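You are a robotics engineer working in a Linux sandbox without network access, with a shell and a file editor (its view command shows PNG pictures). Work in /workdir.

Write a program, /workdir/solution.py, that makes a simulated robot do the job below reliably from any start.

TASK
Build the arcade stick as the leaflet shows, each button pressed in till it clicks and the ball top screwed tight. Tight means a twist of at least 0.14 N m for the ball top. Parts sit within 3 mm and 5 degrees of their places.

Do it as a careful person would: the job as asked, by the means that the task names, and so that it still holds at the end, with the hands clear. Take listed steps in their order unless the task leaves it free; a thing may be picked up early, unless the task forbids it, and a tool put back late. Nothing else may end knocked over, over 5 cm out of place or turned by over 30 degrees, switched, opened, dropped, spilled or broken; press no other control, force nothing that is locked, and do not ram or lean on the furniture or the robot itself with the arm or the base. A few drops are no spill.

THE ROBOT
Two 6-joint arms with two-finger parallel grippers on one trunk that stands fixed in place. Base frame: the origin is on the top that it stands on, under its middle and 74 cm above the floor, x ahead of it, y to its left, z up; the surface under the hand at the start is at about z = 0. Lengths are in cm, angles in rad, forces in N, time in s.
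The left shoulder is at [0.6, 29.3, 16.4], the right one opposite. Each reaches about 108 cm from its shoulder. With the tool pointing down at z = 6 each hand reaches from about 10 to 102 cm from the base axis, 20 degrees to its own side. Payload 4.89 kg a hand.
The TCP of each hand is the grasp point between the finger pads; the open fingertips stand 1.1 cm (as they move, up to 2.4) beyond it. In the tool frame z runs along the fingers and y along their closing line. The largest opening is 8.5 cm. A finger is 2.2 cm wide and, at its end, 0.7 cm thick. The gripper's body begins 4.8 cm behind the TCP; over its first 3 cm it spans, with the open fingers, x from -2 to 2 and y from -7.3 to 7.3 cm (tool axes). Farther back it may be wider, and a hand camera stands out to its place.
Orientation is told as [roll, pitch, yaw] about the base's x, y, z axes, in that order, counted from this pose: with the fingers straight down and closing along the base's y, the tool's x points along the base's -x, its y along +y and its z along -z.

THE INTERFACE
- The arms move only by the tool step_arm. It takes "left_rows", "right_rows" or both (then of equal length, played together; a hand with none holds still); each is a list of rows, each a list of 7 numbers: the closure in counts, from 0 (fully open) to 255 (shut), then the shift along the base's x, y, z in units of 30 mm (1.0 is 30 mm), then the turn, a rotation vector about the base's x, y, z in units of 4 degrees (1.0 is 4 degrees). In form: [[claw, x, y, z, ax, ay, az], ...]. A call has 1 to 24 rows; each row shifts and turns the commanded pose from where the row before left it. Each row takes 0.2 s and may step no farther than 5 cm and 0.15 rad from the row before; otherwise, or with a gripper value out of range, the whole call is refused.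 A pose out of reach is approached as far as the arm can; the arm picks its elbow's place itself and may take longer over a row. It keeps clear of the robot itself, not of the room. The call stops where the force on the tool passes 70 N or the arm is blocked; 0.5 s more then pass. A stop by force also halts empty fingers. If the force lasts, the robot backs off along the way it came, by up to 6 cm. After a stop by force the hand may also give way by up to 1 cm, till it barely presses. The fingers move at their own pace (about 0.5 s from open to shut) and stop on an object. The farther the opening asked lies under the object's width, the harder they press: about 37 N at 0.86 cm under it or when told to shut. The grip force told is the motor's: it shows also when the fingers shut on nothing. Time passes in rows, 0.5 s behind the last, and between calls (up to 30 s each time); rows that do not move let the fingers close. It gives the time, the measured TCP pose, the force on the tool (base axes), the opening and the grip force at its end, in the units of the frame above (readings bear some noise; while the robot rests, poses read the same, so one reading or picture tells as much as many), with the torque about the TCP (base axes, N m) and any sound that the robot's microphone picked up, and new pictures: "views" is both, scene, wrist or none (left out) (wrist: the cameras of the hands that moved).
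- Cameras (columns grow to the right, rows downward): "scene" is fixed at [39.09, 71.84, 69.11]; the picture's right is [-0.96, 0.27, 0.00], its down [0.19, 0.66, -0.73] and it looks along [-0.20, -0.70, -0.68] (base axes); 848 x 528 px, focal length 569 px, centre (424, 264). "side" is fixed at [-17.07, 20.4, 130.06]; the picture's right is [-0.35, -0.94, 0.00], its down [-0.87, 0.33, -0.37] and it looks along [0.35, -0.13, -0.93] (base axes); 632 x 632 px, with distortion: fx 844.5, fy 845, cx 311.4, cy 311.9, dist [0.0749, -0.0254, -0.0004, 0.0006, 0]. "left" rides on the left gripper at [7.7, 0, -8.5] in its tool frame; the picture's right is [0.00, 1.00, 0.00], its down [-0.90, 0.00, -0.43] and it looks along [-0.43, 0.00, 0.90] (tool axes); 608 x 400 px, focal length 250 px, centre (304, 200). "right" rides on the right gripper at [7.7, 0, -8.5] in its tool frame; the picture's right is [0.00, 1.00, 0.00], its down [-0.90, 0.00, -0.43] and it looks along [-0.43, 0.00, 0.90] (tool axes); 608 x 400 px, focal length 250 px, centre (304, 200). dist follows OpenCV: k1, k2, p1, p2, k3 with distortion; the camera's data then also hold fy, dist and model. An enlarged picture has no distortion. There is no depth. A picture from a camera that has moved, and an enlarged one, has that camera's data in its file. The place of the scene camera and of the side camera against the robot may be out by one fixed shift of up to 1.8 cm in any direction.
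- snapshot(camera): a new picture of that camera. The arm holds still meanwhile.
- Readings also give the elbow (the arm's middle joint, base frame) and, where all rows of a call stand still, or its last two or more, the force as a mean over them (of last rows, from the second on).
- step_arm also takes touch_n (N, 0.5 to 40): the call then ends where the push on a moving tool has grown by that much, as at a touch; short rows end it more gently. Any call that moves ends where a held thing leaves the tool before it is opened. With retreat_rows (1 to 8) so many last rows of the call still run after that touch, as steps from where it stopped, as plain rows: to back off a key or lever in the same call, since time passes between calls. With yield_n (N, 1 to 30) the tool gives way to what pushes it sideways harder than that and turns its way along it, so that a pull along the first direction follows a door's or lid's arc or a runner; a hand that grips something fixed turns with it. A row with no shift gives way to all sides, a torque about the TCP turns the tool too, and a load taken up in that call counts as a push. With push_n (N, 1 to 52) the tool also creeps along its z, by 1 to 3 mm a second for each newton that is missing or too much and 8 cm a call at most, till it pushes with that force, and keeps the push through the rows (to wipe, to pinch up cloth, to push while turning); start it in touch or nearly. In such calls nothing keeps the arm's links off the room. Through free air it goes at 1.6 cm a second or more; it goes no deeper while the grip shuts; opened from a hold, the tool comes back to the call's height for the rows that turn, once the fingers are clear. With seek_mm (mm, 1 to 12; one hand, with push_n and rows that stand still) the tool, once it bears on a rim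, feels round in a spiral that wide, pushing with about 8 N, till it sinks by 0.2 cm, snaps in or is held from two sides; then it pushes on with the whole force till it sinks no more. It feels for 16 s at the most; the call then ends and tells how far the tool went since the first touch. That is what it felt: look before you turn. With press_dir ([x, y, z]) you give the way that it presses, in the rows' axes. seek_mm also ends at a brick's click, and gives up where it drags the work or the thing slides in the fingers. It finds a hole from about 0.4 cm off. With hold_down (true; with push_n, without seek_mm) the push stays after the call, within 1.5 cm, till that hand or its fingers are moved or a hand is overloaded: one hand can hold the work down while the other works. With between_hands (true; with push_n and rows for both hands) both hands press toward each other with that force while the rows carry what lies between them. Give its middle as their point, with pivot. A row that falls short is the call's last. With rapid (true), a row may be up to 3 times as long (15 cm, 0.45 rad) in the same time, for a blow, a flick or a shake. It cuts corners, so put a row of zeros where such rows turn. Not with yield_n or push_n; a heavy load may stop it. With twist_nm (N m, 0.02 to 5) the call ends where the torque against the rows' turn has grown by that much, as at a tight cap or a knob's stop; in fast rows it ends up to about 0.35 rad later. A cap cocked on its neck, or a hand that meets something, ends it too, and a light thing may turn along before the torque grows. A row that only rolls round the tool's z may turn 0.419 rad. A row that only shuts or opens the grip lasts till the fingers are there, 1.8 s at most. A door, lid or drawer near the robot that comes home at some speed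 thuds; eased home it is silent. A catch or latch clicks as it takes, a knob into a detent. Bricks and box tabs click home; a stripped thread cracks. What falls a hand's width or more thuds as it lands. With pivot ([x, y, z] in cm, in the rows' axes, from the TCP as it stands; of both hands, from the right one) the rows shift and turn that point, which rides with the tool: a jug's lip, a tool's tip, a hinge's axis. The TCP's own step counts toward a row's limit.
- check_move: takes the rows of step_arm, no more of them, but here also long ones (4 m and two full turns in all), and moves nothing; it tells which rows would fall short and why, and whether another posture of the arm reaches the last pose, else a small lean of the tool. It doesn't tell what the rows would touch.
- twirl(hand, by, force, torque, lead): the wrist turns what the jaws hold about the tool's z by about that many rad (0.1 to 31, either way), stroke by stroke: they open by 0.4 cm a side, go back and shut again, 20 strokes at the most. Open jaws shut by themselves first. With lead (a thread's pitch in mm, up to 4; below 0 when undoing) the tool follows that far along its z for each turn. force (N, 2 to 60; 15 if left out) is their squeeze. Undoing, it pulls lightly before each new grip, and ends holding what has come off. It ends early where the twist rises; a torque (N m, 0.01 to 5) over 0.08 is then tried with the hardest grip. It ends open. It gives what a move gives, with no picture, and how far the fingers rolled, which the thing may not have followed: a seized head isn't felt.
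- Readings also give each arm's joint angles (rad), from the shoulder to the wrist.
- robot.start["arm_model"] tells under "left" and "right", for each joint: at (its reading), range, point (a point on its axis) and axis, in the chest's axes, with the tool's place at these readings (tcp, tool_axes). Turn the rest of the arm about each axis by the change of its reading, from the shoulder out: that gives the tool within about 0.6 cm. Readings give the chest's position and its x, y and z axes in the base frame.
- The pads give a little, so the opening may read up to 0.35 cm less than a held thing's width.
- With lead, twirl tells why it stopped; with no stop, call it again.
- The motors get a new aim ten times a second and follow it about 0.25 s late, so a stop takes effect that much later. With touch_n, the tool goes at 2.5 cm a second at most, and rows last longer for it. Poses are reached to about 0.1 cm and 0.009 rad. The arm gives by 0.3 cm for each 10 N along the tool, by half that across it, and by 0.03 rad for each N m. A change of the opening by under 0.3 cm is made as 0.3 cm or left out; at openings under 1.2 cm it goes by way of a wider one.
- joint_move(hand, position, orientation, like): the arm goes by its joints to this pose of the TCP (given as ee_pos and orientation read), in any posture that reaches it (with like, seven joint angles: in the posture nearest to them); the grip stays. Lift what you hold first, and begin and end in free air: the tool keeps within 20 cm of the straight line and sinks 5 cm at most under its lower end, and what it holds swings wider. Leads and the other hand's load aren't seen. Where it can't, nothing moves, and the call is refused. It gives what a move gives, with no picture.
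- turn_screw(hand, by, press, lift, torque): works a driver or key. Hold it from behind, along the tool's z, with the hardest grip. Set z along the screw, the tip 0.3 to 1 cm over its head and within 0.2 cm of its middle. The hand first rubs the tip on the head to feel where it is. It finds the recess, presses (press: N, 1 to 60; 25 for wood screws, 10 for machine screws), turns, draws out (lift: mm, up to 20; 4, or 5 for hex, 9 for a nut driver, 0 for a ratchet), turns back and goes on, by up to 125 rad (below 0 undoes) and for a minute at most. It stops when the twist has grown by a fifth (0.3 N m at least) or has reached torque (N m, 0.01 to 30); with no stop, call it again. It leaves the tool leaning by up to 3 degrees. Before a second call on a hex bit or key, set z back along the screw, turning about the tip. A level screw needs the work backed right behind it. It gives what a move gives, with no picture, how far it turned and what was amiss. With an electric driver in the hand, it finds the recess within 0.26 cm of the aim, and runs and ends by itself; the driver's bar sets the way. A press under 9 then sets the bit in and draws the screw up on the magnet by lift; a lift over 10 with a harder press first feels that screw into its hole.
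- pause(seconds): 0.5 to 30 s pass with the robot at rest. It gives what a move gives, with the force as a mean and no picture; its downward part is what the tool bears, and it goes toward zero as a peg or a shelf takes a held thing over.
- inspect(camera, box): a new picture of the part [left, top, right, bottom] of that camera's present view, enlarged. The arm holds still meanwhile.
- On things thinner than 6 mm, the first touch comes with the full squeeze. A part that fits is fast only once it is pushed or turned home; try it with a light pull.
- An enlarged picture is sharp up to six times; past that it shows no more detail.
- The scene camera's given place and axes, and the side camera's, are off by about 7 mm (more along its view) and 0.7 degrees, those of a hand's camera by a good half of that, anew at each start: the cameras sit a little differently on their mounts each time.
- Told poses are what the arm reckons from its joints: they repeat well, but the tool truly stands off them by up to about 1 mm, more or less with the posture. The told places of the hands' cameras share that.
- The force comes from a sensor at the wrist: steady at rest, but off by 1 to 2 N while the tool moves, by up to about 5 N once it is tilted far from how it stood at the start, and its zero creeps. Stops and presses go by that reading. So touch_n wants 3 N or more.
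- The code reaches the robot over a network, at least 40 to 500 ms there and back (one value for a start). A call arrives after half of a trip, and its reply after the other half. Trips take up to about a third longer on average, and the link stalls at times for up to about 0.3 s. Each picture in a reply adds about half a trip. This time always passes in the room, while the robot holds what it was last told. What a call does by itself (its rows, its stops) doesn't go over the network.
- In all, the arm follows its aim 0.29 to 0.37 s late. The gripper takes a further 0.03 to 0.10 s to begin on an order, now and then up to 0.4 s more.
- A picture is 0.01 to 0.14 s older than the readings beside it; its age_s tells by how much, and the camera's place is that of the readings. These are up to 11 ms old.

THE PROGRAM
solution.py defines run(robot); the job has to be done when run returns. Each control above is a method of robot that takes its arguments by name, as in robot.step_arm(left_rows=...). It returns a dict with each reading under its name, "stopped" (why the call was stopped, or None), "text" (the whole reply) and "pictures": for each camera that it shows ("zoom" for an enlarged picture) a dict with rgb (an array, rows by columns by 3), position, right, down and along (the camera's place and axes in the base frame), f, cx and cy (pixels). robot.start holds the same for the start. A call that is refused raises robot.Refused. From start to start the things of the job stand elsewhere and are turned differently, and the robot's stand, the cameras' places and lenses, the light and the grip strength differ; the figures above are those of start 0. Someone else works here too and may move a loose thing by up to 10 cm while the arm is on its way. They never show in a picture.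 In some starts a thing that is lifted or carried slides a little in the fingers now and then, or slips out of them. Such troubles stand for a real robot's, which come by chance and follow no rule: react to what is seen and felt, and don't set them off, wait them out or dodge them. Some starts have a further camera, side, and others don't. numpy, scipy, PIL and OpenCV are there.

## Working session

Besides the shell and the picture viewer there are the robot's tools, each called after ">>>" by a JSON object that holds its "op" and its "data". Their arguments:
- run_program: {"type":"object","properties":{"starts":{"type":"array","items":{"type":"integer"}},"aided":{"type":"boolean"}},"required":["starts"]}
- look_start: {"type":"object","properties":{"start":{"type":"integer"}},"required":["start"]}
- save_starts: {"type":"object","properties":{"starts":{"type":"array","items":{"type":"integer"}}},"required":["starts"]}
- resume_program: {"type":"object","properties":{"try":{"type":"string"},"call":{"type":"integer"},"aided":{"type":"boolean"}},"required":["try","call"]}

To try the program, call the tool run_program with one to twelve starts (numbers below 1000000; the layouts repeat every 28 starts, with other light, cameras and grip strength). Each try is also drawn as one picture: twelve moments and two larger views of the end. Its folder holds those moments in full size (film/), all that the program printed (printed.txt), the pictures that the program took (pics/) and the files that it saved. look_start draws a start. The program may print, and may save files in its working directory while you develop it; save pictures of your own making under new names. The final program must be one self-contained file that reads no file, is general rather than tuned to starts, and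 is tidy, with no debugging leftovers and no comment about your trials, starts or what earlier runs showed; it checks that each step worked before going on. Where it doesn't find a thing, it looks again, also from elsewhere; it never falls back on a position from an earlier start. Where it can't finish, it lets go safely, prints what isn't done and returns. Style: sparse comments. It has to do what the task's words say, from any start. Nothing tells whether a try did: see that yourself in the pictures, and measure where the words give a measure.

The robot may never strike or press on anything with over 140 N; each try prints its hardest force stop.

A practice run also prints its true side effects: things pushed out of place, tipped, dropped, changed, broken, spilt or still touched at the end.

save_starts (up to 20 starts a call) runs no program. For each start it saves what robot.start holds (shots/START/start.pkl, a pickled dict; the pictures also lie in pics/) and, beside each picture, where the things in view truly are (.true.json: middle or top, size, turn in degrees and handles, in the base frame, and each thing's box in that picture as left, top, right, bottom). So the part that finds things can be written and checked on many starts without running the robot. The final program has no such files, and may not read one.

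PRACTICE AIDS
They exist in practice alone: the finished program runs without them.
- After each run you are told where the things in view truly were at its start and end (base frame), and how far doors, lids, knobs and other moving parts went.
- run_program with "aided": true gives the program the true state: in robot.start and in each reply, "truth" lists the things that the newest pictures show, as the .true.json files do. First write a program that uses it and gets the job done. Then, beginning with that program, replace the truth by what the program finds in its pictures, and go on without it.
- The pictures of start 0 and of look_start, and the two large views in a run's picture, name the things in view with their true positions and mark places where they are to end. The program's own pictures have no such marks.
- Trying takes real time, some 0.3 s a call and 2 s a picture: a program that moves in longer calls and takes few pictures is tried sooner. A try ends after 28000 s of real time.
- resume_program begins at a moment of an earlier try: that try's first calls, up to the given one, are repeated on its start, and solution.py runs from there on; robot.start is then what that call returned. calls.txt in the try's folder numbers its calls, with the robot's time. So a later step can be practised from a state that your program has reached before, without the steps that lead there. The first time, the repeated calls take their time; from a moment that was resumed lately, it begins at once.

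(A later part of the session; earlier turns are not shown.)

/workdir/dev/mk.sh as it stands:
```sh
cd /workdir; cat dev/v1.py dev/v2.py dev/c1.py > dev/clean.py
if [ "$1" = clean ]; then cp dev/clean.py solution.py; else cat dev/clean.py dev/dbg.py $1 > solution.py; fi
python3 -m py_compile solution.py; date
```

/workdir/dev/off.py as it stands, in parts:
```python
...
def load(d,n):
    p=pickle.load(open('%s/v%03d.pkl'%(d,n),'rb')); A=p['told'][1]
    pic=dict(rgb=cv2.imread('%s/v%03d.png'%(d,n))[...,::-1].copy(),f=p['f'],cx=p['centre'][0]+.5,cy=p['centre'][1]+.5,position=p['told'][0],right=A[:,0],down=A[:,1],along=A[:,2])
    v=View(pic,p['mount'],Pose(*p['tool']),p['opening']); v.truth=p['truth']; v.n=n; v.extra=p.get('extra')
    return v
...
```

```bash
cd /workdir && python3 - <<'EOF'
import json
d=json.load(open('shots/0/pics/000_scene.true.json'))
L=d if isinstance(d,list) else d.get('things',d)
for t in L: print(json.dumps(t)[:330])
EOF
ls view | head -40 | tr '\n' ' '
```

```text
{"name": "arcade stick case", "centre": [26.9, 6.9, 4.3], "size": [26.0, 17.0, 8.6], "yaw": -91.0, "tilt": 0, "foot_top_z": [0.0, 8.6], "box": [316, 226, 452, 375]}
{"name": "shaft sleeve", "centre": [28.7, 40.6, 1.6], "size": [1.3, 1.3, 2.4], "yaw": -168.0, "tilt": 0, "foot_top_z": [0.4, 2.8], "box": [419, 483, 430, 502]}
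{"name": "dust washer", "centre": [25.0, 32.8, 1.7], "size": [3.8, 3.8, 0.2], "yaw": -90.0, "tilt": 0, "foot_top_z": [1.6, 1.8], "box": [421, 418, 450, 444]}
{"name": "large red button", "centre": [31.4, -19.0, 1.9], "size": [3.2, 3.2, 3.1], "yaw": -88.0, "tilt": 0, "foot_top_z": [0.4, 3.5], "box": [320, 200, 337, 220]}
{"name": "large yellow button", "centre": [31.5, -24.6, 1.9], "size": [3.2, 3.2, 3.1], "yaw": -88.0, "tilt": 0, "foot_top_z": [0.4, 3.5], "box": [315, 184, 332, 203]}
{"name": "large green button", "centre": [25.4, -13.5, 1.9], "size": [3.2, 3.2, 3.1], "yaw": -88.0, "tilt": 0, "foot_top_z": [0.4, 3.5], "box": [355, 212, 373, 232]}
{"name": "large blue button", "centre": [25.7, -24.7, 1.9], "size": [3.2, 3.2, 3.1], "yaw": -88.0, "tilt": 0, "foot_top_z": [0.4, 3.5], "box": [344, 180, 360, 199]}
{"name": "large orange button", "centre": [25.6, -19.1, 1.9], "size": [3.2, 3.2, 3.1], "yaw": -88.0, "tilt": 0, "foot_top_z": [0.4, 3.5], "box": [349, 195, 366, 215]}
{"name": "large purple button", "centre": [31.2, -13.4, 1.9], "size": [3.2, 3.2, 3.1], "yaw": -88.0, "tilt": 0, "foot_top_z": [0.4, 3.5], "box": [325, 217, 343, 238]}
{"name": "small white button", "centre": [31.0, 30.0, 1.9], "size": [2.6, 2.6, 3.1], "yaw": -90.0, "tilt": 0, "foot_top_z": [0.4, 3.5], "box": [377, 410, 397, 435]}
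{"name": "small teal button", "centre": [23.3, 37.9, 1.9], "size": [2.6, 2.6, 3.1], "yaw": -88.0, "tilt": 0, "foot_top_z": [0.4, 3.5], "box": [449, 447, 471, 474]}
{"name": "ball top", "centre": [25.0, 27.6, 2.3], "size": [3.4, 3.4, 3.3], "yaw": -90.0, "tilt": 0, "foot_top_z": [0.7, 4.0], "box": [412, 383, 438, 409]}
{"name": "game board", "centre": [58.0, 23.0, 58.6], "size": [23.0, 15.0, 7.3], "yaw": -90.0, "tilt": 0, "foot_top_z": [55.0, 62.3], "box": [0, 0, 79, 73]}
{"name": "arcade stick leaflet", "centre": [52.7, 15.5, 13.3], "size": [42.0, 19.3, 26.5], "yaw": -86.0, "tilt": 0, "foot_top_z": [0.0, 26.5], "box": [145, 192, 315, 528]}
{"name": "heat sink", "centre": [58.0, 25.0, 58.5], "size": [5.0, 5.0, 2.0], "yaw": -90.0, "tilt": 0, "foot_top_z": [57.5, 59.5]}
{"name": "button tray", "centre": [28.8, -19.0, 1.5], "size": [18.0, 14.0, 3.0], "yaw": -88.0, "tilt": 0, "foot_top_z": [0.0, 3.0], "box": [301, 181, 387, 250]}
a.png b.png m.png m2.png 
```

```bash
cd /workdir && sh dev/mk.sh && python3 -m pyflakes dev/clean.py 2>&1 | head; awk 'length>120' dev/clean.py | head
```

```text
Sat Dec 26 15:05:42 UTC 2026
python3.13: No module named pyflakes
```

```bash
cd /workdir && python3 - <<'EOF'
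import json,cv2,numpy as np
ims=[]
for s in range(28):
    d=json.load(open(f'shots/{s}/pics/000_scene.true.json'))
    L=d if isinstance(d,list) else d.get('things',d)
    t=[t for t in L if 'leaflet' in t['name']]
    im=cv2.imread(f'shots/{s}/pics/000_scene.png')
    cam=json.load(open(f'shots/{s}/pics/000_scene.json'))
    if s==0: print(cam)
    if not t: print(s,'none'); continue
    t=t[0]
    print(s,t['centre'],t['size'],t['yaw'],t.get('box'), end=' | ')
EOF
```

```text
{'position': [39.09, 71.84, 69.11], 'right': [-0.9623, 0.2718, 0.0], 'down': [0.1851, 0.6554, -0.7323], 'along': [-0.199, -0.7047, -0.681], 'f': 568.6, 'cx': 424.0, 'cy': 264.0, 'age_s': 0.031}
0 [52.7, 15.5, 13.3] [42.0, 19.3, 26.5] -86.0 [145, 192, 315, 528] | 1 [53.6, 0.9, 13.3] [42.0, 19.3, 26.5] -76.0 [288, 168, 360, 353] | 2 [54.1, 7.7, 13.3] [42.0, 19.3, 26.5] -89.0 [475, 24, 761, 354] | 3 [54.3, 1.3, 13.3] [42.0, 19.3, 26.5] -106.0 [223, 135, 387, 343] | 4 [52.8, 1.4, 13.3] [42.0, 19.3, 26.5] -78.0 [88, 0, 376, 356] | 5 [51.7, -0.3, 13.3] [42.0, 19.3, 26.5] -95.0 [387, 53, 625, 235] | 6 [52.1, 14.6, 13.3] [42.0, 19.3, 26.5] -94.0 [30, 85, 353, 431] | 7 [50.7, 18.1, 13.3] [42.0, 19.3, 26.5] -92.0 [394, 0, 695, 320] | 8 [54.4, -1.6, 13.3] [42.0, 19.3, 26.5] -93.0 [467, 17, 815, 368] | 9 [52.3, -4.9, 13.3] [42.0, 19.3, 26.5] -98.0 [438, 6, 798, 363] | 10 [53.9, -16.6, 13.3] [42.0, 19.3, 26.5] -87.0 [410, 8, 764, 332] | 11 [53.8, 16.1, 13.3] [42.0, 19.3, 26.5] -103.0 [0, 0, 403, 388] | 12 [51.5, 10.0, 13.3] [42.0, 19.3, 26.5] -85.0 [89, 117, 290, 466] | 13 [53.0, -3.0, 13.3] [42.0, 19.3, 26.5] -90.0 [444, 33, 776, 360] | 14 [53.2, 0.4, 13.3] [42.0, 19.3, 26.5] -93.0 [467, 37, 794, 382] | 15 [51.0, 2.1, 13.3] [42.0, 19.3, 26.5] -87.0 [230, 100, 446, 263] | 16 [54.3, 11.9, 13.3] [42.0, 19.3, 26.5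] -86.0 [390, 0, 650, 253] | 17 [53.9, 7.2, 13.3] [42.0, 19.3, 26.5] -88.0 [408, 24, 740, 337] | 18 [53.8, 17.8, 13.3] [42.0, 19.3, 26.5] -87.0 [162, 160, 322, 528] | 19 [52.6, 3.6, 13.3] [42.0, 19.3, 26.5] -82.0 [414, 21, 701, 339] | 20 [54.3, 7.3, 13.3] [42.0, 19.3, 26.5] -83.0 [145, 46, 415, 350] | 21 [54.2, -7.7, 13.3] [42.0, 19.3, 26.5] -100.0 [423, 0, 737, 347] | 22 [52.7, -3.1, 13.3] [42.0, 19.3, 26.5] -93.0 [448, 4, 834, 370] | 23 [50.0, 12.1, 13.3] [42.0, 19.3, 26.5] -89.0 [110, 149, 361, 392] | 24 [54.1, -12.3, 13.3] [42.0, 19.3, 26.5] -87.0 [365, 9, 696, 322] | 25 [49.6, 12.0, 13.3] [42.0, 19.3, 26.5] -91.0 [55, 4, 323, 394] | 26 [49.0, -18.9, 13.3] [42.0, 19.3, 26.5] -95.0 [115, 91, 283, 389] | 27 [52.6, -3.4, 13.3] [42.0, 19.3, 26.5] -92.0 [268, 95, 458, 238] | 
```

View /workdir/start0/pics/000_scene.png

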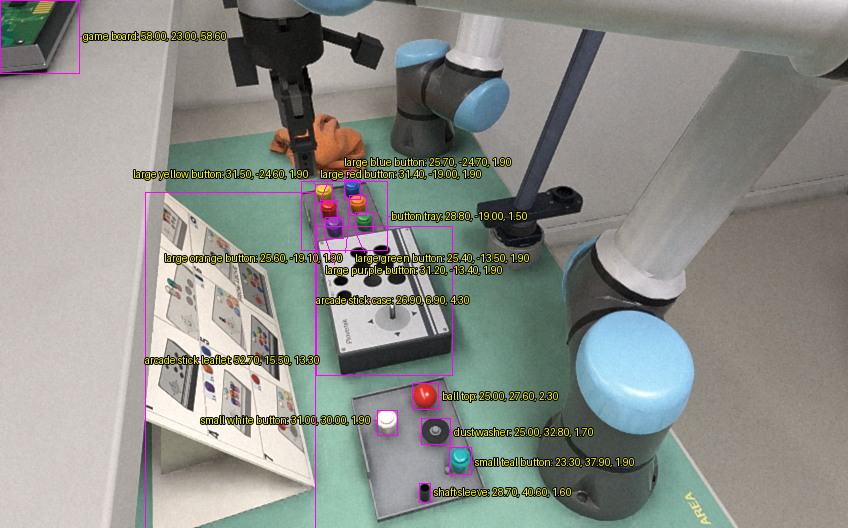

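```bash
cd /workdir && python3 - <<'EOF'
import json,cv2,numpy as np
ims=[]
for s in range(28):
    d=json.load(open(f'shots/{s}/pics/000_scene.true.json'))
    L=d if isinstance(d,list) else d.get('things',d)
    t=[t for t in L if 'leaflet' in t['name']][0]
    im=cv2.imread(f'shots/{s}/pics/000_scene.png')
    cam=json.load(open(f'shots/{s}/pics/000_scene.json'))
    a=np.radians(t['yaw']); u=np.array([np.cos(a),np.sin(a),0]); v=np.array([-np.sin(a),np.cos(a),0])
    c=np.array(t['centre'])
    U,V=np.meshgrid(np.linspace(-22,22,400),np.linspace(1.05,-0.05,300))
    P=c+U[...,None]*u+(V[...,None]-0.5)*(19.3*v+np.array([0,0,26.5]))
    R=np.array([cam['right'],cam['down'],cam['along']]); q=(P-cam['position'])@R.T
    px=(q[...,:2]/q[...,2:]*cam['f']+[cam['cx'],cam['cy']]).astype(np.float32)
    o=cv2.remap(im,px[...,0],px[...,1],cv2.INTER_CUBIC)
    cv2.putText(o,str(s),(4,20),0,0.7,(0,0,255),2)
    ims.append(o)
m=np.vstack([np.hstack(ims[i:i+4]) for i in range(0,28,4)])
cv2.imwrite('view/m.png',m[:1200]); cv2.imwrite('view/m2.png',m[1200:])
EOF
```

```text
(no output)
```

View /workdir/view/m.png

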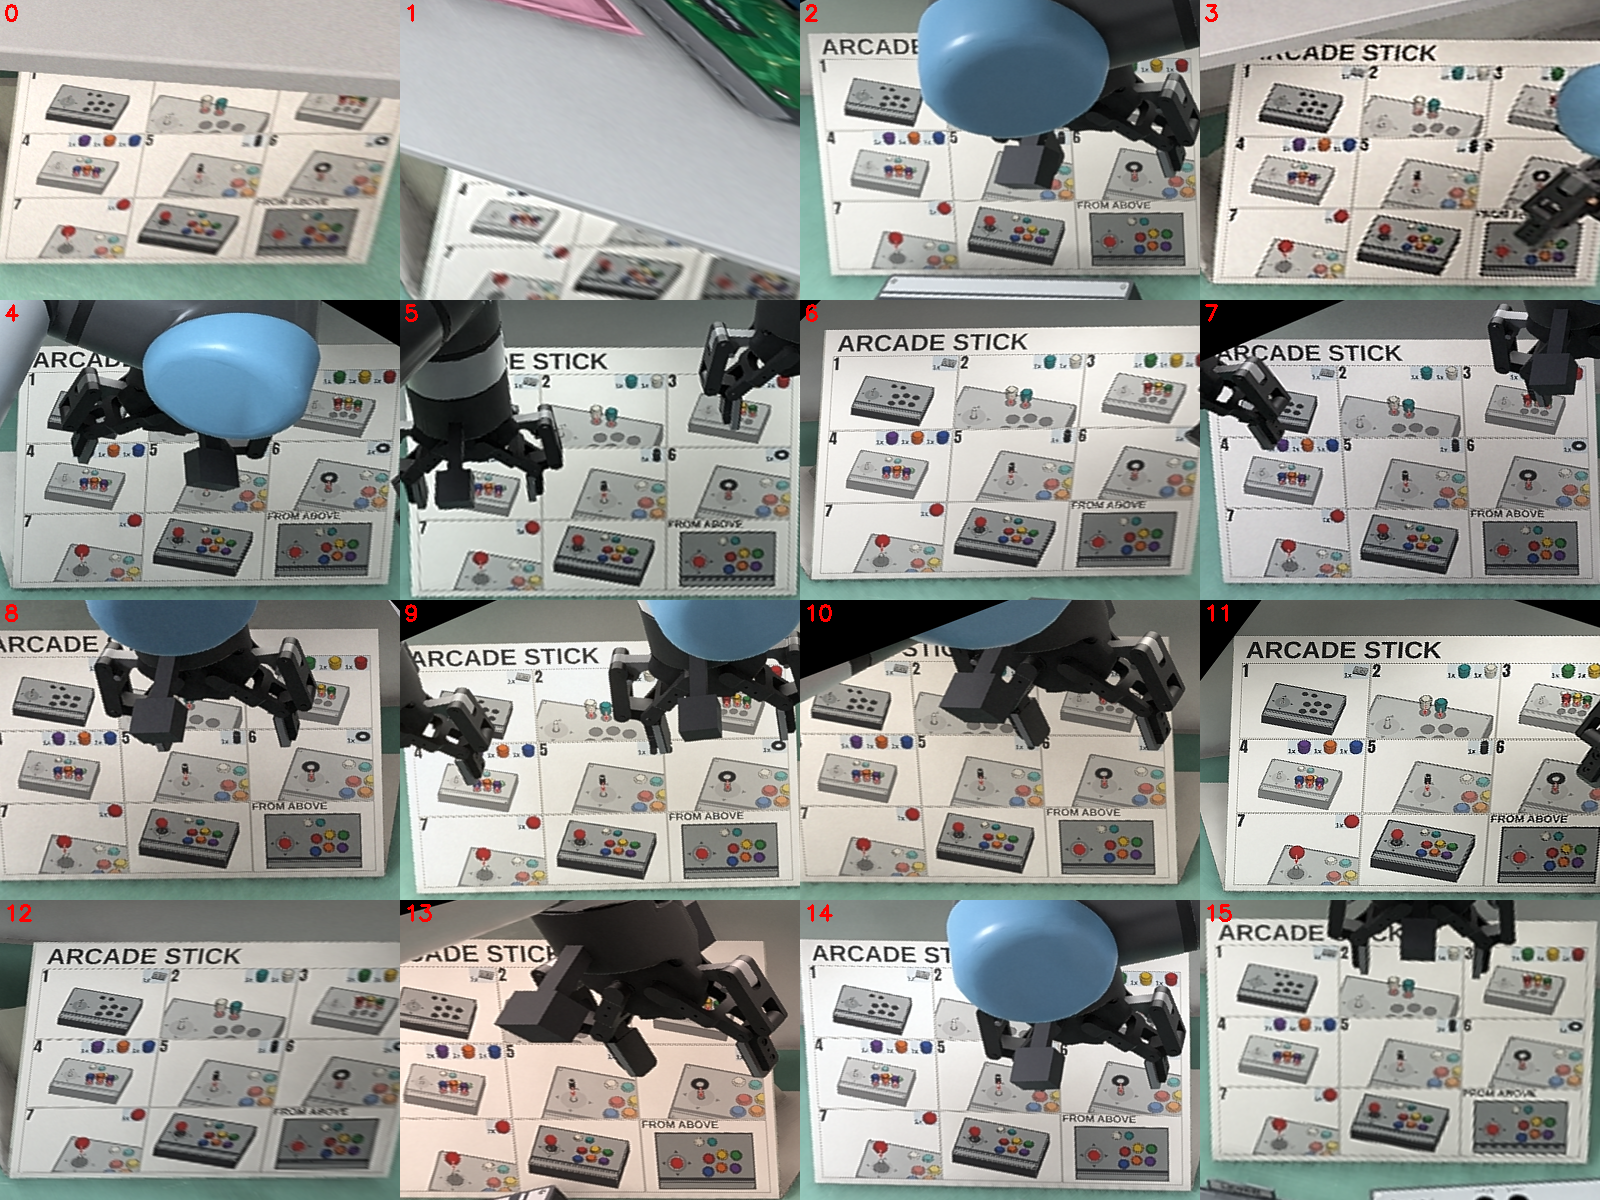

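View /workdir/view/m2.png

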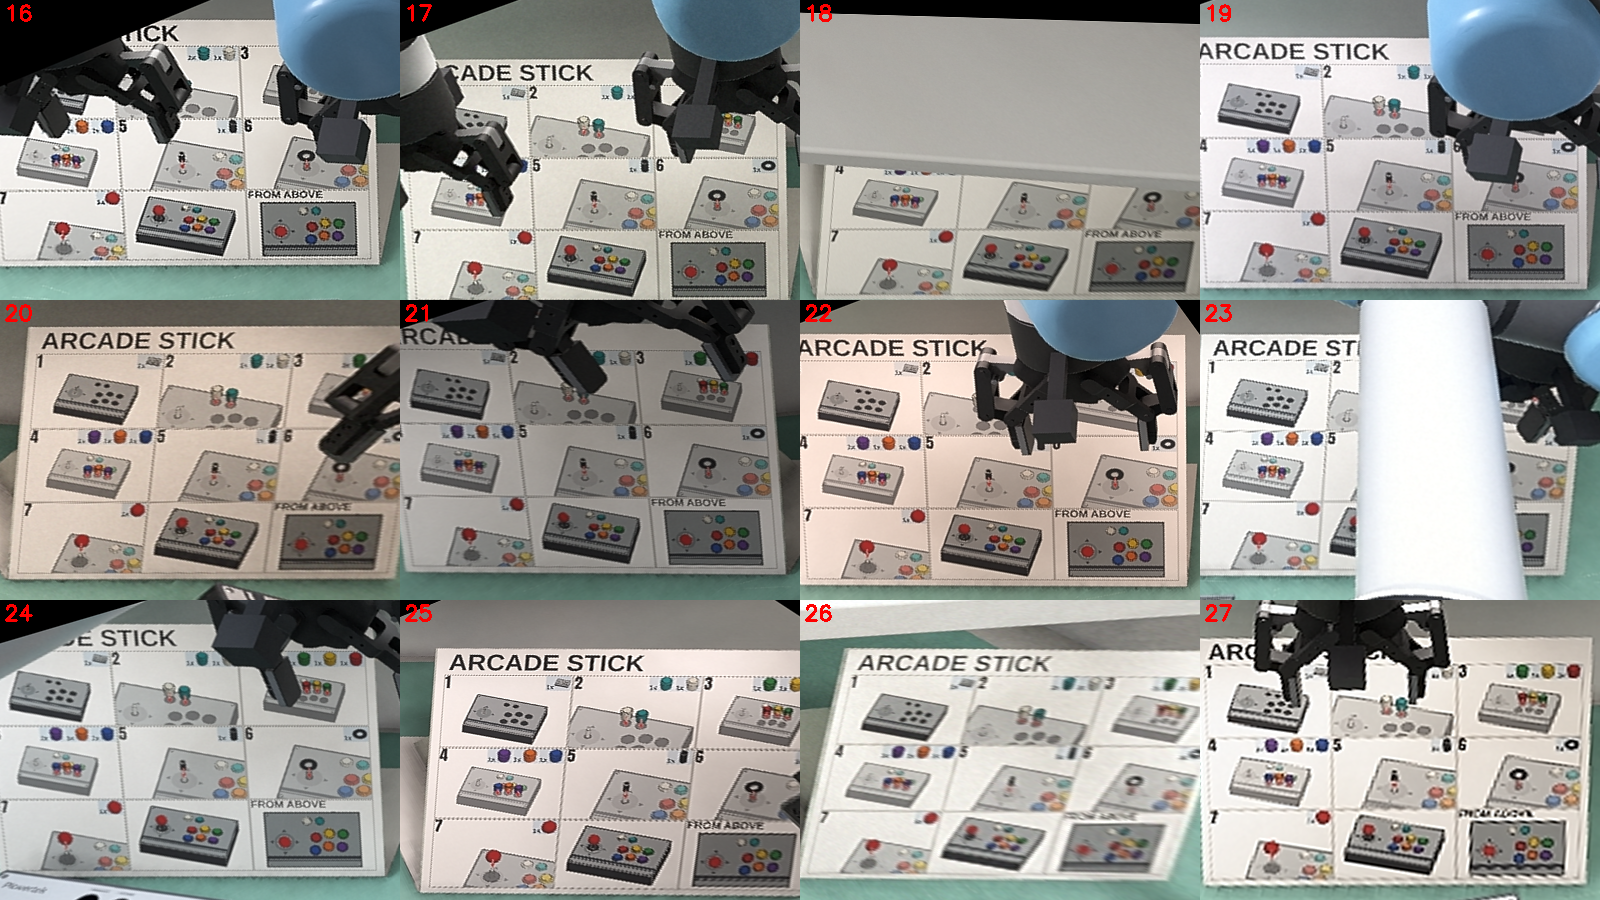

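>>> {"op": "run_program", "data": {"starts": [70,71,72,73,74,75,76,77,82,83,85,86]}}

```text
start 70: the program ran to its end; ended at 555 s after 311 calls; force stops 0; side effects: none; picture: runs/029_start70/film.png
truly, at the start (base frame, cm): arcade stick case middle [29.6, 8.1, 4.3], turned 93.0 degrees; shaft sleeve middle [26.8, 38.5, 1.6], turned -81.0 degrees; dust washer middle [25.9, 32.4, 1.7], turned -90.0 degrees; large red button middle [31.1, -19.0, 1.9], turned -89.0 degrees; large yellow button middle [31.2, -24.6, 1.9], turned -89.0 degrees; large green button middle [25.2, -13.5, 1.9], turned -89.0 degrees; large blue button middle [25.4, -24.7, 1.9], turned -89.0 degrees; large orange button middle [25.3, -19.1, 1.9], turned -89.0 degrees; large purple button middle [31.0, -13.4, 1.9], turned -89.0 degrees; small white button middle [31.9, 29.6, 1.9], turned -90.0 degrees; small teal button middle [32.0, 35.6, 1.9], turned -90.0 degrees; ball top middle [25.9, 27.2, 2.3], turned -90.0 degrees; arcade stick leaflet middle [53.2, 0.4, 13.3], turned -93.0 degrees; game board middle [58.0, 23.0, 58.6], turned -90.0 degrees; button tray middle [28.5, -19.0, 1.5], turned -89.0 degrees; lever tray middle [28.9, 32.6, 1.5], turned -90.0 degrees
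truly, at the end (base frame, cm): arcade stick case middle [29.4, 8.0, 4.3], turned 92.0 degrees; shaft sleeve middle [30.2, 0.2, 6.4], turned -79.0 degrees; dust washer middle [30.2, 0.3, 5.3], turned -46.0 degrees; large red button middle [28.6, 8.8, 4.6], turned -55.0 degrees; large yellow button middle [27.3, 12.3, 4.6], turned -89.0 degrees; large green button middle [27.4, 16.0, 4.6], turned -56.0 degrees; large blue button middle [32.5, 8.5, 4.6], turned -56.0 degrees; large orange button middle [31.2, 12.0, 4.6], turned -89.0 degrees; large purple button middle [31.3, 15.7, 4.6], turned -86.0 degrees; small white button middle [23.6, 6.4, 4.6], turned -88.0 degrees; small teal button middle [23.5, 9.8, 4.6], turned -89.0 degrees; ball top middle [30.2, 0.2, 9.3], turned -37.0 degrees; arcade stick leaflet middle [53.2, 0.4, 13.3], turned -93.0 degrees; button tray middle [28.5, -19.0, 1.5], turned -89.0 degrees; lever tray middle [28.9, 32.6, 1.5], turned -90.0 degrees
all parts are fitted and the ball top is tight

start 71: the program ran to its end; ended at 635 s after 406 calls; force stops 0; side effects: none; picture: runs/029_start71/film.png
truly, at the start (base frame, cm): arcade stick case middle [28.0, -9.5, 4.3], turned -84.0 degrees; shaft sleeve middle [28.8, 27.4, 1.6], turned -34.0 degrees; dust washer middle [26.3, 19.4, 1.7], turned -98.0 degrees; large red button middle [30.6, -34.0, 1.9], turned -90.0 degrees; large yellow button middle [30.6, -39.6, 1.9], turned -90.0 degrees; large green button middle [24.8, -28.4, 1.9], turned -90.0 degrees; large blue button middle [24.8, -39.6, 1.9], turned -90.0 degrees; large orange button middle [24.8, -34.0, 1.9], turned -90.0 degrees; large purple button middle [30.6, -28.4, 1.9], turned -90.0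 degrees; small white button middle [31.9, 15.8, 1.9], turned -98.0 degrees; small teal button middle [32.4, 25.8, 1.9], turned -18.0 degrees; ball top middle [25.6, 14.2, 2.3], turned -98.0 degrees; game board middle [58.0, 8.0, 58.6], turned -90.0 degrees; orange t-shirt middle [29.9, -58.0, 3.0], its own corners (two of the hem, then the upper outer ends) [[22.1, -55.9, 0.2], [28.8, -60.9, 0.5], [28.6, -66.5, 0.1], [24.3, -49.1, 0.1]], the middle of its top edge [39.6, -60.5, 0.9], 18% lying open; arcade stick leaflet middle [51.0, 2.1, 13.3], turned -87.0 degrees; button tray middle [28.0, -34.0, 1.5], turned -90.0 degrees
truly, at the end (base frame, cm): arcade stick case middle [27.9, -9.5, 4.3], turned -83.0 degrees; shaft sleeve middle [26.3, -1.8, 6.4], turned -30.0 degrees; dust washer middle [26.3, -1.9, 5.3], turned -131.0 degrees; large red button middle [28.7, -10.2, 4.6], turned -44.0 degrees; large yellow button middle [30.4, -13.6, 4.6], turned -84.0 degrees; large green button middle [30.6, -17.3, 4.6], turned -64.0 degrees; large blue button middle [24.8, -10.3, 4.6], turned -134.0 degrees; large orange button middle [26.5, -13.7, 4.6], turned -69.0 degrees; large purple button middle [26.7, -17.4, 4.6], turned -88.0 degrees; small white button middle [33.4, -7.4, 4.6], turned -152.0 degrees; small teal button middle [33.9, -10.7, 4.6], turned -14.0 degrees; ball top middle [26.3, -1.8, 9.3], turned -152.0 degrees; arcade stick leaflet middle [51.0, 2.1, 13.3], turned -87.0 degrees; lever tray middle [29.3, 19.2, 1.5], turned -98.0 degrees; button tray middle [28.0, -34.0, 1.5], turned -90.0 degrees
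the small white button is not where it was
all parts are fitted and the ball top is tight

start 72: the program ran to its end; ended at 602 s after 339 calls; force stops 0; side effects: none; picture: runs/029_start72/film.png
truly, at the start (base frame, cm): arcade stick case middle [28.8, 3.5, 4.3], turned 97.0 degrees; shaft sleeve middle [29.7, 38.0, 1.2], turned -169.0 degrees; dust washer middle [25.0, 27.8, 1.7], turned -90.0 degrees; large red button middle [30.6, -24.0, 1.9], turned -90.0 degrees; large yellow button middle [30.6, -29.6, 1.9], turned -90.0 degrees; large green button middle [23.3, -18.0, 1.9], turned 44.0 degrees; large blue button middle [24.8, -29.6, 1.9], turned -90.0 degrees; large orange button middle [24.8, -24.0, 1.9], turned -90.0 degrees; large purple button middle [30.6, -18.4, 1.9], turned -90.0 degrees; small white button middle [31.0, 25.0, 1.9], turned -90.0 degrees; small teal button middle [32.8, 32.4, 1.9], turned 164.0 degrees; ball top middle [25.0, 22.6, 2.3], turned -90.0 degrees; arcade stick leaflet middle [54.3, 11.9, 13.3], turned -86.0 degrees; button tray middle [28.0, -24.0, 1.5], turned -90.0 degrees; lever tray middle [28.0, 28.0, 1.5], turned -90.0 degrees; orange t-shirt middle [29.8, -48.0, 3.0], its own corners (two of the hem, then the upper outer ends) [[22.1, -46.0, 0.2], [28.8, -50.9, 0.5], [28.6, -56.6, 0.1], [24.3, -39.1, 0.1]], the middle of its top edge [39.6, -50.5, 0.9], 18% lying open
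truly, at the end (base frame, cm): arcade stick case middle [28.7, 3.3, 4.3], turned 96.0 degrees; shaft sleeve middle [30.1, -4.3, 6.4], turned -158.0 degrees; dust washer middle [30.1, -4.3, 5.3], turned -45.0 degrees; large red button middle [27.8, 4.0, 4.6], turned -58.0 degrees; large yellow button middle [26.2, 7.5, 4.6], turned -84.0 degrees; large green button middle [26.0, 11.2, 4.6], turned 46.0 degrees; large blue button middle [31.7, 4.1, 4.6], turned -56.0 degrees; large orange button middle [30.1, 7.5, 4.6], turned -91.0 degrees; large purple button middle [29.9, 11.2, 4.6], turned -88.0 degrees; small white button middle [23.0, 1.3, 4.6], turned -91.0 degrees; small teal button middle [22.7, 4.7, 4.6], turned 161.0 degrees; ball top middle [30.1, -4.4, 9.3], turned -38.0 degrees; button tray middle [28.0, -24.0, 1.5], turned -90.0 degrees; arcade stick leaflet middle [54.3, 11.9, 13.3], turned -86.0 degrees; lever tray middle [28.0, 28.0, 1.5], turned -90.0 degrees
all parts are fitted and the ball top is tight

start 73: the program ran to its end; ended at 542 s after 316 calls; force stops 0; side effects: none; picture: runs/029_start73/film.png
truly, at the start (base frame, cm): arcade stick case middle [23.0, 7.1, 4.3], turned 53.0 degrees; shaft sleeve middle [25.0, 38.2, 1.6], turned -90.0 degrees; dust washer middle [25.0, 32.8, 1.7], turned -90.0 degrees; large red button middle [30.6, -19.0, 1.9], turned -90.0 degrees; large yellow button middle [30.6, -24.6, 1.9], turned -90.0 degrees; large green button middle [24.8, -13.4, 1.9], turned -90.0 degrees; large blue button middle [24.8, -24.6, 1.9], turned -90.0 degrees; large orange button middle [24.8, -19.0, 1.9], turned -90.0 degrees; large purple button middle [30.6, -13.4, 1.9], turned -90.0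 degrees; small white button middle [31.0, 30.0, 1.9], turned -90.0 degrees; small teal button middle [32.7, 40.2, 1.9], turned 47.0 degrees; ball top middle [25.0, 27.6, 2.3], turned -90.0 degrees; button tray middle [28.0, -19.0, 1.5], turned -90.0 degrees; arcade stick leaflet middle [53.9, 7.2, 13.3], turned -88.0 degrees; orange t-shirt middle [29.8, -43.0, 3.0], its own corners (two of the hem, then the upper outer ends) [[22.1, -41.0, 0.2], [28.8, -45.9, 0.5], [28.6, -51.6, 0.1], [24.3, -34.1, 0.1]], the middle of its top edge [39.6, -45.5, 0.9], 18% lying open; lever tray middle [28.0, 33.0, 1.5], turned -90.0 degrees
truly, at the end (base frame, cm): arcade stick case middle [22.9, 7.0, 4.3], turned 52.0 degrees; shaft sleeve middle [18.6, 0.5, 6.4], turned -90.0 degrees; dust washer middle [18.6, 0.4, 5.3], turned -45.0 degrees; large red button middle [22.8, 8.1, 4.6], turned -56.0 degrees; large yellow button middle [24.0, 11.7, 4.6], turned -90.0 degrees; large green button middle [26.4, 14.5, 4.6], turned -56.0 degrees; large blue button middle [25.6, 5.4, 4.6], turned -45.0 degrees; large orange button middle [26.9, 9.0, 4.6], turned -89.0 degrees; large purple button middle [29.3, 11.8, 4.6], turned -84.0 degrees; small white button middle [17.5, 9.4, 4.6], turned -88.0 degrees; small teal button middle [19.5, 12.1, 4.6], turned 48.0 degrees; ball top middle [18.6, 0.5, 9.3], turned -72.0 degrees; button tray middle [28.0, -19.0, 1.5], turned -90.0 degrees; arcade stick leaflet middle [53.9, 7.2, 13.3], turned -88.0 degrees; lever tray middle [28.0, 33.0, 1.5], turned -90.0 degrees
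all parts are fitted and the ball top is tight

start 74: the program ran to its end; ended at 552 s after 325 calls; force stops 0; side effects: none; picture: runs/029_start74/film.png
truly, at the start (base frame, cm): arcade stick case middle [23.2, 5.7, 4.3], turned 25.0 degrees; shaft sleeve middle [27.2, 40.1, 1.6], turned 99.0 degrees; dust washer middle [25.0, 32.8, 1.7], turned -90.0 degrees; large red button middle [30.6, -19.0, 1.9], turned -90.0 degrees; large yellow button middle [30.6, -24.6, 1.9], turned -90.0 degrees; large green button middle [23.0, -13.0, 1.9], turned 90.0 degrees; large blue button middle [24.8, -24.6, 1.9], turned -90.0 degrees; large orange button middle [24.8, -19.0, 1.9], turned -90.0 degrees; large purple button middle [30.6, -13.4, 1.9], turned -90.0 degrees; small white button middle [31.0, 30.0, 1.9], turned -90.0 degrees; small teal button middle [31.3, 38.0, 1.9], turned -11.0 degrees; ball top middle [25.0, 27.6, 2.3], turned -90.0 degrees; arcade stick leaflet middle [53.8, 17.8, 13.3], turned -87.0 degrees; button tray middle [28.0, -19.0, 1.5], turned -90.0 degrees; lever tray middle [28.0, 33.0, 1.5], turned -90.0 degrees
truly, at the end (base frame, cm): arcade stick case middle [23.1, 5.6, 4.3], turned 26.0 degrees; shaft sleeve middle [16.3, 1.6, 6.4], turned 102.0 degrees; dust washer middle [16.4, 1.5, 5.3], turned -44.0 degrees; large red button middle [23.5, 6.6, 4.6], turned -124.0 degrees; large yellow button middle [26.2, 9.3, 4.6], turned -89.0 degrees; large green button middle [29.6, 10.7, 4.6], turned 90.0 degrees; large blue button middle [24.8, 2.9, 4.6], turned -57.0 degrees; large orange button middle [27.6, 5.6, 4.6], turned -87.0 degrees; large purple button middle [31.0, 7.0, 4.6], turned -89.0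 degrees; small white button middle [19.3, 10.2, 4.6], turned -90.0 degrees; small teal button middle [22.4, 11.6, 4.6], turned -11.0 degrees; ball top middle [16.4, 1.6, 9.3], turned -36.0 degrees; button tray middle [28.0, -19.0, 1.5], turned -90.0 degrees; lever tray middle [28.0, 33.0, 1.5], turned -90.0 degrees; arcade stick leaflet middle [53.8, 17.8, 13.3], turned -87.0 degrees
all parts are fitted and the ball top is tight

start 75: the program ran to its end; ended at 656 s after 348 calls; force stops 0; side effects: none; picture: runs/029_start75/film.png
truly, at the start (base frame, cm): arcade stick case middle [24.0, 4.4, 4.3], turned 13.0 degrees; shaft sleeve middle [26.2, 40.5, 1.6], turned 16.0 degrees; dust washer middle [25.7, 32.6, 1.7], turned -80.0 degrees; large red button middle [30.6, -19.0, 1.9], turned -90.0 degrees; large yellow button middle [30.6, -24.6, 1.9], turned -90.0 degrees; large green button middle [23.3, -13.0, 1.9], turned 89.0 degrees; large blue button middle [24.8, -24.6, 1.9], turned -90.0 degrees; large orange button middle [24.8, -19.0, 1.9], turned -90.0 degrees; large purple button middle [30.6, -13.4, 1.9], turned -90.0 degrees; small white button middle [32.1, 30.9, 1.9], turned -80.0 degrees; small teal button middle [31.5, 39.7, 1.9], turned 71.0 degrees; ball top middle [26.7, 27.5, 2.3], turned -80.0 degrees; arcade stick leaflet middle [52.6, 3.6, 13.3], turned -82.0 degrees; game board middle [58.0, 23.0, 58.6], turned -90.0 degrees; burnt processor middle [58.0, 25.0, 57.1], turned -90.0 degrees; heat sink middle [58.0, 25.0, 58.5], turned -90.0 degrees
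truly, at the end (base frame, cm): arcade stick case middle [21.3, 12.2, 4.3], turned 16.0 degrees; shaft sleeve middle [13.9, 9.5, 6.4], turned 22.0 degrees; dust washer middle [14.0, 9.4, 5.3], turned -45.0 degrees; large red button middle [21.8, 13.2, 4.6], turned -52.0 degrees; large yellow button middle [25.0, 15.3, 4.6], turned -90.0 degrees; large green button middle [28.6, 16.1, 4.6], turned 90.0 degrees; large blue button middle [22.5, 9.3, 4.6], turned -52.0 degrees; large orange button middle [25.6, 11.4, 4.6], turned -90.0 degrees; large purple button middle [29.3, 12.3, 4.6], turned -90.0 degrees; small white button middle [18.4, 17.4, 4.6], turned -72.0 degrees; small teal button middle [21.6, 18.3, 4.6], turned 67.0 degrees; ball top middle [13.9, 9.5, 9.3], turned 23.0 degrees; lever tray middle [28.7, 33.4, 1.5], turned -80.0 degrees; button tray middle [28.0, -19.0, 1.5], turned -90.0 degrees; arcade stick leaflet middle [52.6, 3.6, 13.3], turned -82.0 degrees
the ball top did not come tight
all parts are fitted and the ball top is tight

start 76: the program ran to its end; ended at 581 s after 319 calls; force stops 0; side effects: none; picture: runs/029_start76/film.png
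truly, at the start (base frame, cm): arcade stick case middle [25.8, 5.9, 4.3], turned 163.0 degrees; shaft sleeve middle [21.9, 39.4, 1.6], turned -157.0 degrees; dust washer middle [25.0, 32.8, 1.7], turned -90.0 degrees; large red button middle [30.6, -19.0, 1.9], turned -90.0 degrees; large yellow button middle [30.6, -24.6, 1.9], turned -90.0 degrees; large green button middle [24.8, -13.4, 1.9], turned -90.0 degrees; large blue button middle [24.8, -24.6, 1.9], turned -90.0 degrees; large orange button middle [24.8, -19.0, 1.9], turned -90.0 degrees; large purple button middle [30.6, -13.4, 1.9], turned -90.0 degrees; small white button middle [31.0, 30.0, 1.9], turned -90.0 degrees; small teal button middle [32.1, 39.4, 1.9], turned -139.0 degrees; ball top middle [25.0, 27.6, 2.3], turned -90.0 degrees; button tray middle [28.0, -19.0, 1.5], turned -90.0 degrees; game board middle [58.0, 23.0, 58.6], turned -90.0 degrees; heat sink middle [58.0, 25.0, 58.5], turned -90.0 degrees; arcade stick leaflet middle [54.3, 7.3, 13.3], turned -83.0 degrees
truly, at the end (base frame, cm): arcade stick case middle [25.8, 5.7, 4.3], turned 162.0 degrees; shaft sleeve middle [33.4, 3.9, 6.4], turned 164.0 degrees; dust washer middle [33.4, 4.0, 5.3], turned -45.0 degrees; large red button middle [24.8, 5.2, 4.6], turned -59.0 degrees; large yellow button middle [21.0, 5.2, 4.6], turned -88.0 degrees; large green button middle [17.5, 6.5, 4.6], turned -58.0 degrees; large blue button middle [26.4, 8.8, 4.6], turned -56.0 degrees; large orange button middle [22.6, 8.8, 4.6], turned -91.0 degrees; large purple button middle [19.1, 10.1, 4.6], turned -88.0 degrees; small white button middle [25.4, -0.2, 4.6], turned -82.0 degrees; small teal button middle [22.1, 0.8, 4.6], turned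 -139.0 degrees; ball top middle [33.4, 3.9, 9.3], turned -41.0 degrees; arcade stick leaflet middle [54.3, 7.3, 13.3], turned -83.0 degrees; button tray middle [28.0, -19.0, 1.5], turned -90.0 degrees; lever tray middle [28.0, 33.0, 1.5], turned -90.0 degrees; game board middle [58.0, 23.0, 58.6], turned -90.0 degrees
all parts are fitted and the ball top is tight

start 77: the program ran to its end; ended at 577 s after 376 calls; force stops 0; side effects: none; picture: runs/029_start77/film.png
truly, at the start (base frame, cm): arcade stick case middle [23.7, -3.3, 4.3], turned 163.0 degrees; shaft sleeve middle [28.9, 32.7, 1.2], turned 0.0 degrees; dust washer middle [25.0, 22.8, 1.7], turned -90.0 degrees; large red button middle [30.6, -29.0, 1.9], turned -90.0 degrees; large yellow button middle [30.6, -34.6, 1.9], turned -90.0 degrees; large green button middle [24.8, -23.4, 1.9], turned -90.0 degrees; large blue button middle [24.8, -34.6, 1.9], turned -90.0 degrees; large orange button middle [23.9, -29.1, 1.9], turned 52.0 degrees; large purple button middle [30.6, -23.4, 1.9], turned -90.0 degrees; small white button middle [31.0, 20.0, 1.9], turned -90.0 degrees; small teal button middle [32.6, 28.2, 1.9], turned -4.0 degrees; ball top middle [25.0, 17.6, 2.3], turned -90.0 degrees; game board middle [58.0, 13.0, 58.6], turned -90.0 degrees; arcade stick leaflet middle [54.2, -7.7, 13.3], turned -100.0 degrees; heat sink middle [58.0, 15.0, 58.5], turned -90.0 degrees; cooling fan middle [58.0, 15.0, 60.2], turned -90.0 degrees
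truly, at the end (base frame, cm): arcade stick case middle [23.7, -3.4, 4.3], turned 163.0 degrees; shaft sleeve middle [31.3, -5.2, 6.4], turned -1.0 degrees; dust washer middle [31.3, -5.2, 5.3], turned -45.0 degrees; large red button middle [22.7, -3.9, 4.6], turned -56.0 degrees; large yellow button middle [18.9, -4.0, 4.6], turned -91.0 degrees; large green button middle [15.5, -2.7, 4.6], turned -113.0 degrees; large blue button middle [24.3, -0.3, 4.6], turned -149.0 degrees; large orange button middle [20.5, -0.4, 4.6], turned 91.0 degrees; large purple button middle [17.0, 0.9, 4.6], turned -87.0 degrees; small white button middle [23.3, -9.3, 4.6], turned -85.0 degrees; small teal button middle [20.1, -8.3, 4.6], turned -1.0 degrees; ball top middle [31.3, -5.1, 9.3], turned -165.0 degrees; arcade stick leaflet middle [54.2, -7.7, 13.3], turned -100.0 degrees; button tray middle [28.0, -29.0, 1.5], turned -90.0 degrees; lever tray middle [28.0, 23.0, 1.5], turned -90.0 degrees; game board middle [58.0, 13.0, 58.6], turned -90.0 degrees
all parts are fitted and the ball top is tight

start 82: the program ran to its end; ended at 629 s after 401 calls; force stops 0; side effects: none; picture: runs/029_start82/film.png
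truly, at the start (base frame, cm): arcade stick case middle [25.8, -7.2, 4.3], turned -85.0 degrees; shaft sleeve middle [28.3, 27.8, 1.2], turned -128.0 degrees; dust washer middle [25.0, 17.8, 1.7], turned -90.0 degrees; large red button middle [30.6, -34.0, 1.9], turned -90.0 degrees; large yellow button middle [30.6, -39.6, 1.9], turned -90.0 degrees; large green button middle [22.8, -28.7, 1.9], turned -164.0 degrees; large blue button middle [24.8, -39.6, 1.9], turned -90.0 degrees; large orange button middle [24.8, -34.0, 1.9], turned -90.0 degrees; large purple button middle [30.6, -28.4, 1.9], turned -90.0 degrees; small white button middle [31.0, 15.0, 1.9], turned -90.0 degrees; small teal button middle [31.0, 21.0, 1.9], turned -90.0 degrees; ball top middle [25.0, 12.6, 2.3], turned -90.0 degrees; orange t-shirt middle [29.9, -58.0, 3.0], its own corners (two of the hem, then the upper outer ends) [[22.1, -55.9, 0.2], [28.8, -60.9, 0.5], [28.6, -66.5, 0.1], [24.3, -49.1, 0.1]], the middle of its top edge [39.6, -60.5, 0.9], 18% lying open; game board middle [58.0, 8.0, 58.6], turned -90.0 degrees; heat sink middle [58.0, 10.0, 58.5], turned -90.0 degrees; cooling fan middle [58.0, 10.0, 60.2], turned -90.0 degrees
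truly, at the end (base frame, cm): arcade stick case middle [25.6, -7.2, 4.3], turned -84.0 degrees; shaft sleeve middle [24.3, 0.4, 6.4], turned -122.0 degrees; dust washer middle [24.3, 0.4, 5.3], turned -44.0 degrees; large red button middle [26.5, -8.0, 4.6], turned -54.0 degrees; large yellow button middle [28.1, -11.4, 4.6], turned -81.0 degrees; large green button middle [28.2, -15.1, 4.6], turned -135.0 degrees; large blue button middle [22.6, -7.9, 4.6], turned -134.0 degrees; large orange button middle [24.1, -11.4, 4.6], turned -130.0 degrees; large purple button middle [24.3, -15.1, 4.6], turned -89.0 degrees; small white button middle [31.3, -5.3, 4.6], turned -85.0 degrees; small teal button middle [31.6, -8.7, 4.6], turned -88.0 degrees; ball top middle [24.3, 0.5, 9.3], turned -39.0 degrees; lever tray middle [28.0, 18.0, 1.5], turned -90.0 degrees; arcade stick leaflet middle [49.0, -18.9, 13.3], turned -95.0 degrees; button tray middle [28.0, -34.0, 1.5], turned -90.0 degrees
all parts are fitted and the ball top is tight

start 83: the program ran to its end; ended at 605 s after 360 calls; force stops 0; side effects: none; picture: runs/029_start83/film.png
truly, at the start (base frame, cm): arcade stick case middle [28.5, -4.0, 4.3], turned -82.0 degrees; shaft sleeve middle [22.8, 28.1, 1.6], turned -163.0 degrees; dust washer middle [25.0, 22.8, 1.7], turned -90.0 degrees; large red button middle [30.9, -28.6, 1.9], turned -90.0 degrees; large yellow button middle [30.9, -34.2, 1.9], turned -90.0 degrees; large green button middle [25.1, -23.0, 1.9], turned -90.0 degrees; large blue button middle [25.1, -34.2, 1.9], turned -90.0 degrees; large orange button middle [25.1, -28.6, 1.9], turned -90.0 degrees; large purple button middle [30.9, -23.0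, 1.9], turned -90.0 degrees; small white button middle [31.0, 20.0, 1.9], turned -90.0 degrees; small teal button middle [31.0, 26.0, 1.9], turned -90.0 degrees; ball top middle [25.0, 17.6, 2.3], turned -90.0 degrees; button tray middle [28.3, -28.6, 1.5], turned -90.0 degrees; arcade stick leaflet middle [52.6, -3.4, 13.3], turned -92.0 degrees; orange t-shirt middle [29.9, -53.0, 3.0], its own corners (two of the hem, then the upper outer ends) [[22.1, -50.9, 0.2], [28.8, -55.9, 0.5], [28.6, -61.5, 0.1], [24.3, -44.1, 0.1]], the middle of its top edge [39.6, -55.5, 0.9], 18% lying open; lever tray middle [28.0, 23.0, 1.5], turned -90.0 degrees
truly, at the end (base frame, cm): arcade stick case middle [28.4, -4.0, 4.3], turned -81.0 degrees; shaft sleeve middle [26.6, 3.6, 6.4], turned -165.0 degrees; dust washer middle [26.6, 3.5, 5.3], turned -43.0 degrees; large red button middle [29.3, -4.7, 4.6], turned -57.0 degrees; large yellow button middle [31.0, -8.1, 4.6], turned -89.0 degrees; large green button middle [31.3, -11.8, 4.6], turned -42.0 degrees; large blue button middle [25.3, -4.9, 4.6], turned -85.0 degrees; large orange button middle [27.1, -8.3, 4.6], turned -89.0 degrees; large purple button middle [27.4, -12.0, 4.6], turned -89.0 degrees; small white button middle [33.9, -1.8, 4.6], turned -86.0 degrees; small teal button middle [34.4, -5.1, 4.6], turned -87.0 degrees; ball top middle [26.6, 3.6, 9.3], turned -40.0 degrees; arcade stick leaflet middle [52.6, -3.4, 13.3], turned -92.0 degrees; lever tray middle [28.0, 23.0, 1.5], turned -90.0 degrees; button tray middle [28.3, -28.6, 1.5], turned -90.0 degrees
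the large blue button is not where it was
all parts are fitted and the ball top is tight

start 85: the program ran to its end; ended at 646 s after 319 calls; force stops 0; side effects: none; picture: runs/029_start85/film.png
truly, at the start (base frame, cm): arcade stick case middle [23.8, 3.9, 4.3], turned -2.0 degrees; shaft sleeve middle [22.6, 38.7, 1.6], turned 28.0 degrees; dust washer middle [25.0, 32.8, 1.7], turned -90.0 degrees; large red button middle [30.4, -19.0, 1.9], turned -91.0 degrees; large yellow button middle [30.3, -24.6, 1.9], turned -91.0 degrees; large green button middle [24.6, -13.3, 1.9], turned -91.0 degrees; large blue button middle [24.5, -24.5, 1.9], turned -91.0 degrees; large orange button middle [24.6, -18.9, 1.9], turned -91.0 degrees; large purple button middle [30.4, -13.4, 1.9], turned -91.0 degrees; small white button middle [31.0, 30.0, 1.9], turned -90.0 degrees; small teal button middle [29.3, 39.4, 1.9], turned 109.0 degrees; ball top middle [25.0, 27.6, 2.3], turned -90.0 degrees; button tray middle [27.8, -19.0, 1.5], turned -91.0 degrees; arcade stick leaflet middle [53.6, 0.9, 13.3], turned -76.0 degrees; game board middle [58.0, 23.0, 58.6], turned -90.0 degrees; orange t-shirt middle [29.8, -43.0, 3.0], its own corners (two of the hem, then the upper outer ends) [[22.1, -41.0, 0.2], [28.8, -45.9, 0.5], [28.6, -51.6, 0.1], [24.3, -34.1, 0.1]], the middle of its top edge [39.6, -45.5, 0.9], 18% lying open
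truly, at the end (base frame, cm): arcade stick case middle [23.6, 3.8, 4.3], turned -1.0 degrees; shaft sleeve middle [15.8, 3.3, 6.4], turned 8.0 degrees; dust washer middle [15.8, 3.2, 5.3], turned -43.0 degrees; large red button middle [24.5, 4.5, 4.6], turned -45.0 degrees; large yellow button middle [28.1, 5.7, 4.6], turned -91.0 degrees; large green button middle [31.8, 5.4, 4.6], turned -53.0 degrees; large blue button middle [24.0, 0.6, 4.6], turned -55.0 degrees; large orange button middle [27.6, 1.8, 4.6], turned -90.0 degrees; large purple button middle [31.3, 1.5, 4.6], turned -90.0 degrees; small white button middle [22.4, 9.6, 4.6], turned -92.0 degrees; small teal button middle [25.8, 9.5, 4.6], turned 113.0 degrees; ball top middle [15.8, 3.3, 9.3], turned -35.0 degrees; button tray middle [27.8, -19.0, 1.5], turned -91.0 degrees; lever tray middle [28.0, 33.0, 1.5], turned -90.0 degrees; arcade stick leaflet middle [53.6, 0.9, 13.3], turned -76.0 degrees
all parts are fitted and the ball top is tight

start 86: the program ran to its end; ended at 565 s after 331 calls; force stops 0; side effects: none; picture: runs/029_start86/film.png
truly, at the start (base frame, cm): arcade stick case middle [33.3, 5.5, 4.3], turned 90.0 degrees; shaft sleeve middle [28.7, 41.1, 1.6], turned 170.0 degrees; dust washer middle [25.1, 33.0, 1.7], turned -91.0 degrees; large red button middle [30.6, -19.0, 1.9], turned -90.0 degrees; large yellow button middle [30.6, -24.6, 1.9], turned -90.0 degrees; large green button middle [24.8, -13.4, 1.9], turned -90.0 degrees; large blue button middle [24.8, -24.6, 1.9], turned -90.0 degrees; large orange button middle [24.8, -19.0, 1.9], turned -90.0 degrees; large purple button middle [30.6, -13.4, 1.9], turned -90.0 degrees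; small white button middle [31.0, 30.0, 1.9], turned -91.0 degrees; small teal button middle [31.2, 36.0, 1.9], turned -91.0 degrees; ball top middle [25.0, 27.8, 2.3], turned -91.0 degrees; button tray middle [28.0, -19.0, 1.5], turned -90.0 degrees; arcade stick leaflet middle [54.1, 7.7, 13.3], turned -89.0 degrees; lever tray middle [28.1, 33.1, 1.5], turned -91.0 degrees; orange t-shirt middle [29.8, -43.0, 3.0], its own corners (two of the hem, then the upper outer ends) [[22.1, -41.0, 0.2], [28.8, -45.9, 0.5], [28.6, -51.6, 0.1], [24.3, -34.1, 0.1]], the middle of its top edge [39.6, -45.5, 0.9], 18% lying open
truly, at the end (base frame, cm): arcade stick case middle [33.0, 5.4, 4.3], turned 89.0 degrees; shaft sleeve middle [33.4, -2.4, 6.4], turned 165.0 degrees; dust washer middle [33.5, -2.5, 5.3], turned -68.0 degrees; large red button middle [32.3, 6.2, 4.6], turned -124.0 degrees; large yellow button middle [31.1, 9.8, 4.6], turned -93.0 degrees; large green button middle [31.4, 13.5, 4.6], turned -57.0 degrees; large blue button middle [36.1, 5.7, 4.6], turned -57.0 degrees; large orange button middle [35.0, 9.3, 4.6], turned -89.0 degrees; large purple button middle [35.3, 13.0, 4.6], turned -91.0 degrees; small white button middle [27.2, 4.1, 4.6], turned -92.0 degrees; small teal button middle [27.3, 7.5, 4.6], turned -92.0 degrees; ball top middle [33.5, -2.4, 9.3], turned -43.0 degrees; arcade stick leaflet middle [54.1, 7.7, 13.3], turned -89.0 degrees; button tray middle [28.0, -19.0, 1.5], turned -90.0 degrees; lever tray middle [28.1, 33.1, 1.5], turned -91.0 degrees
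all parts are fitted and the ball top is tight
```

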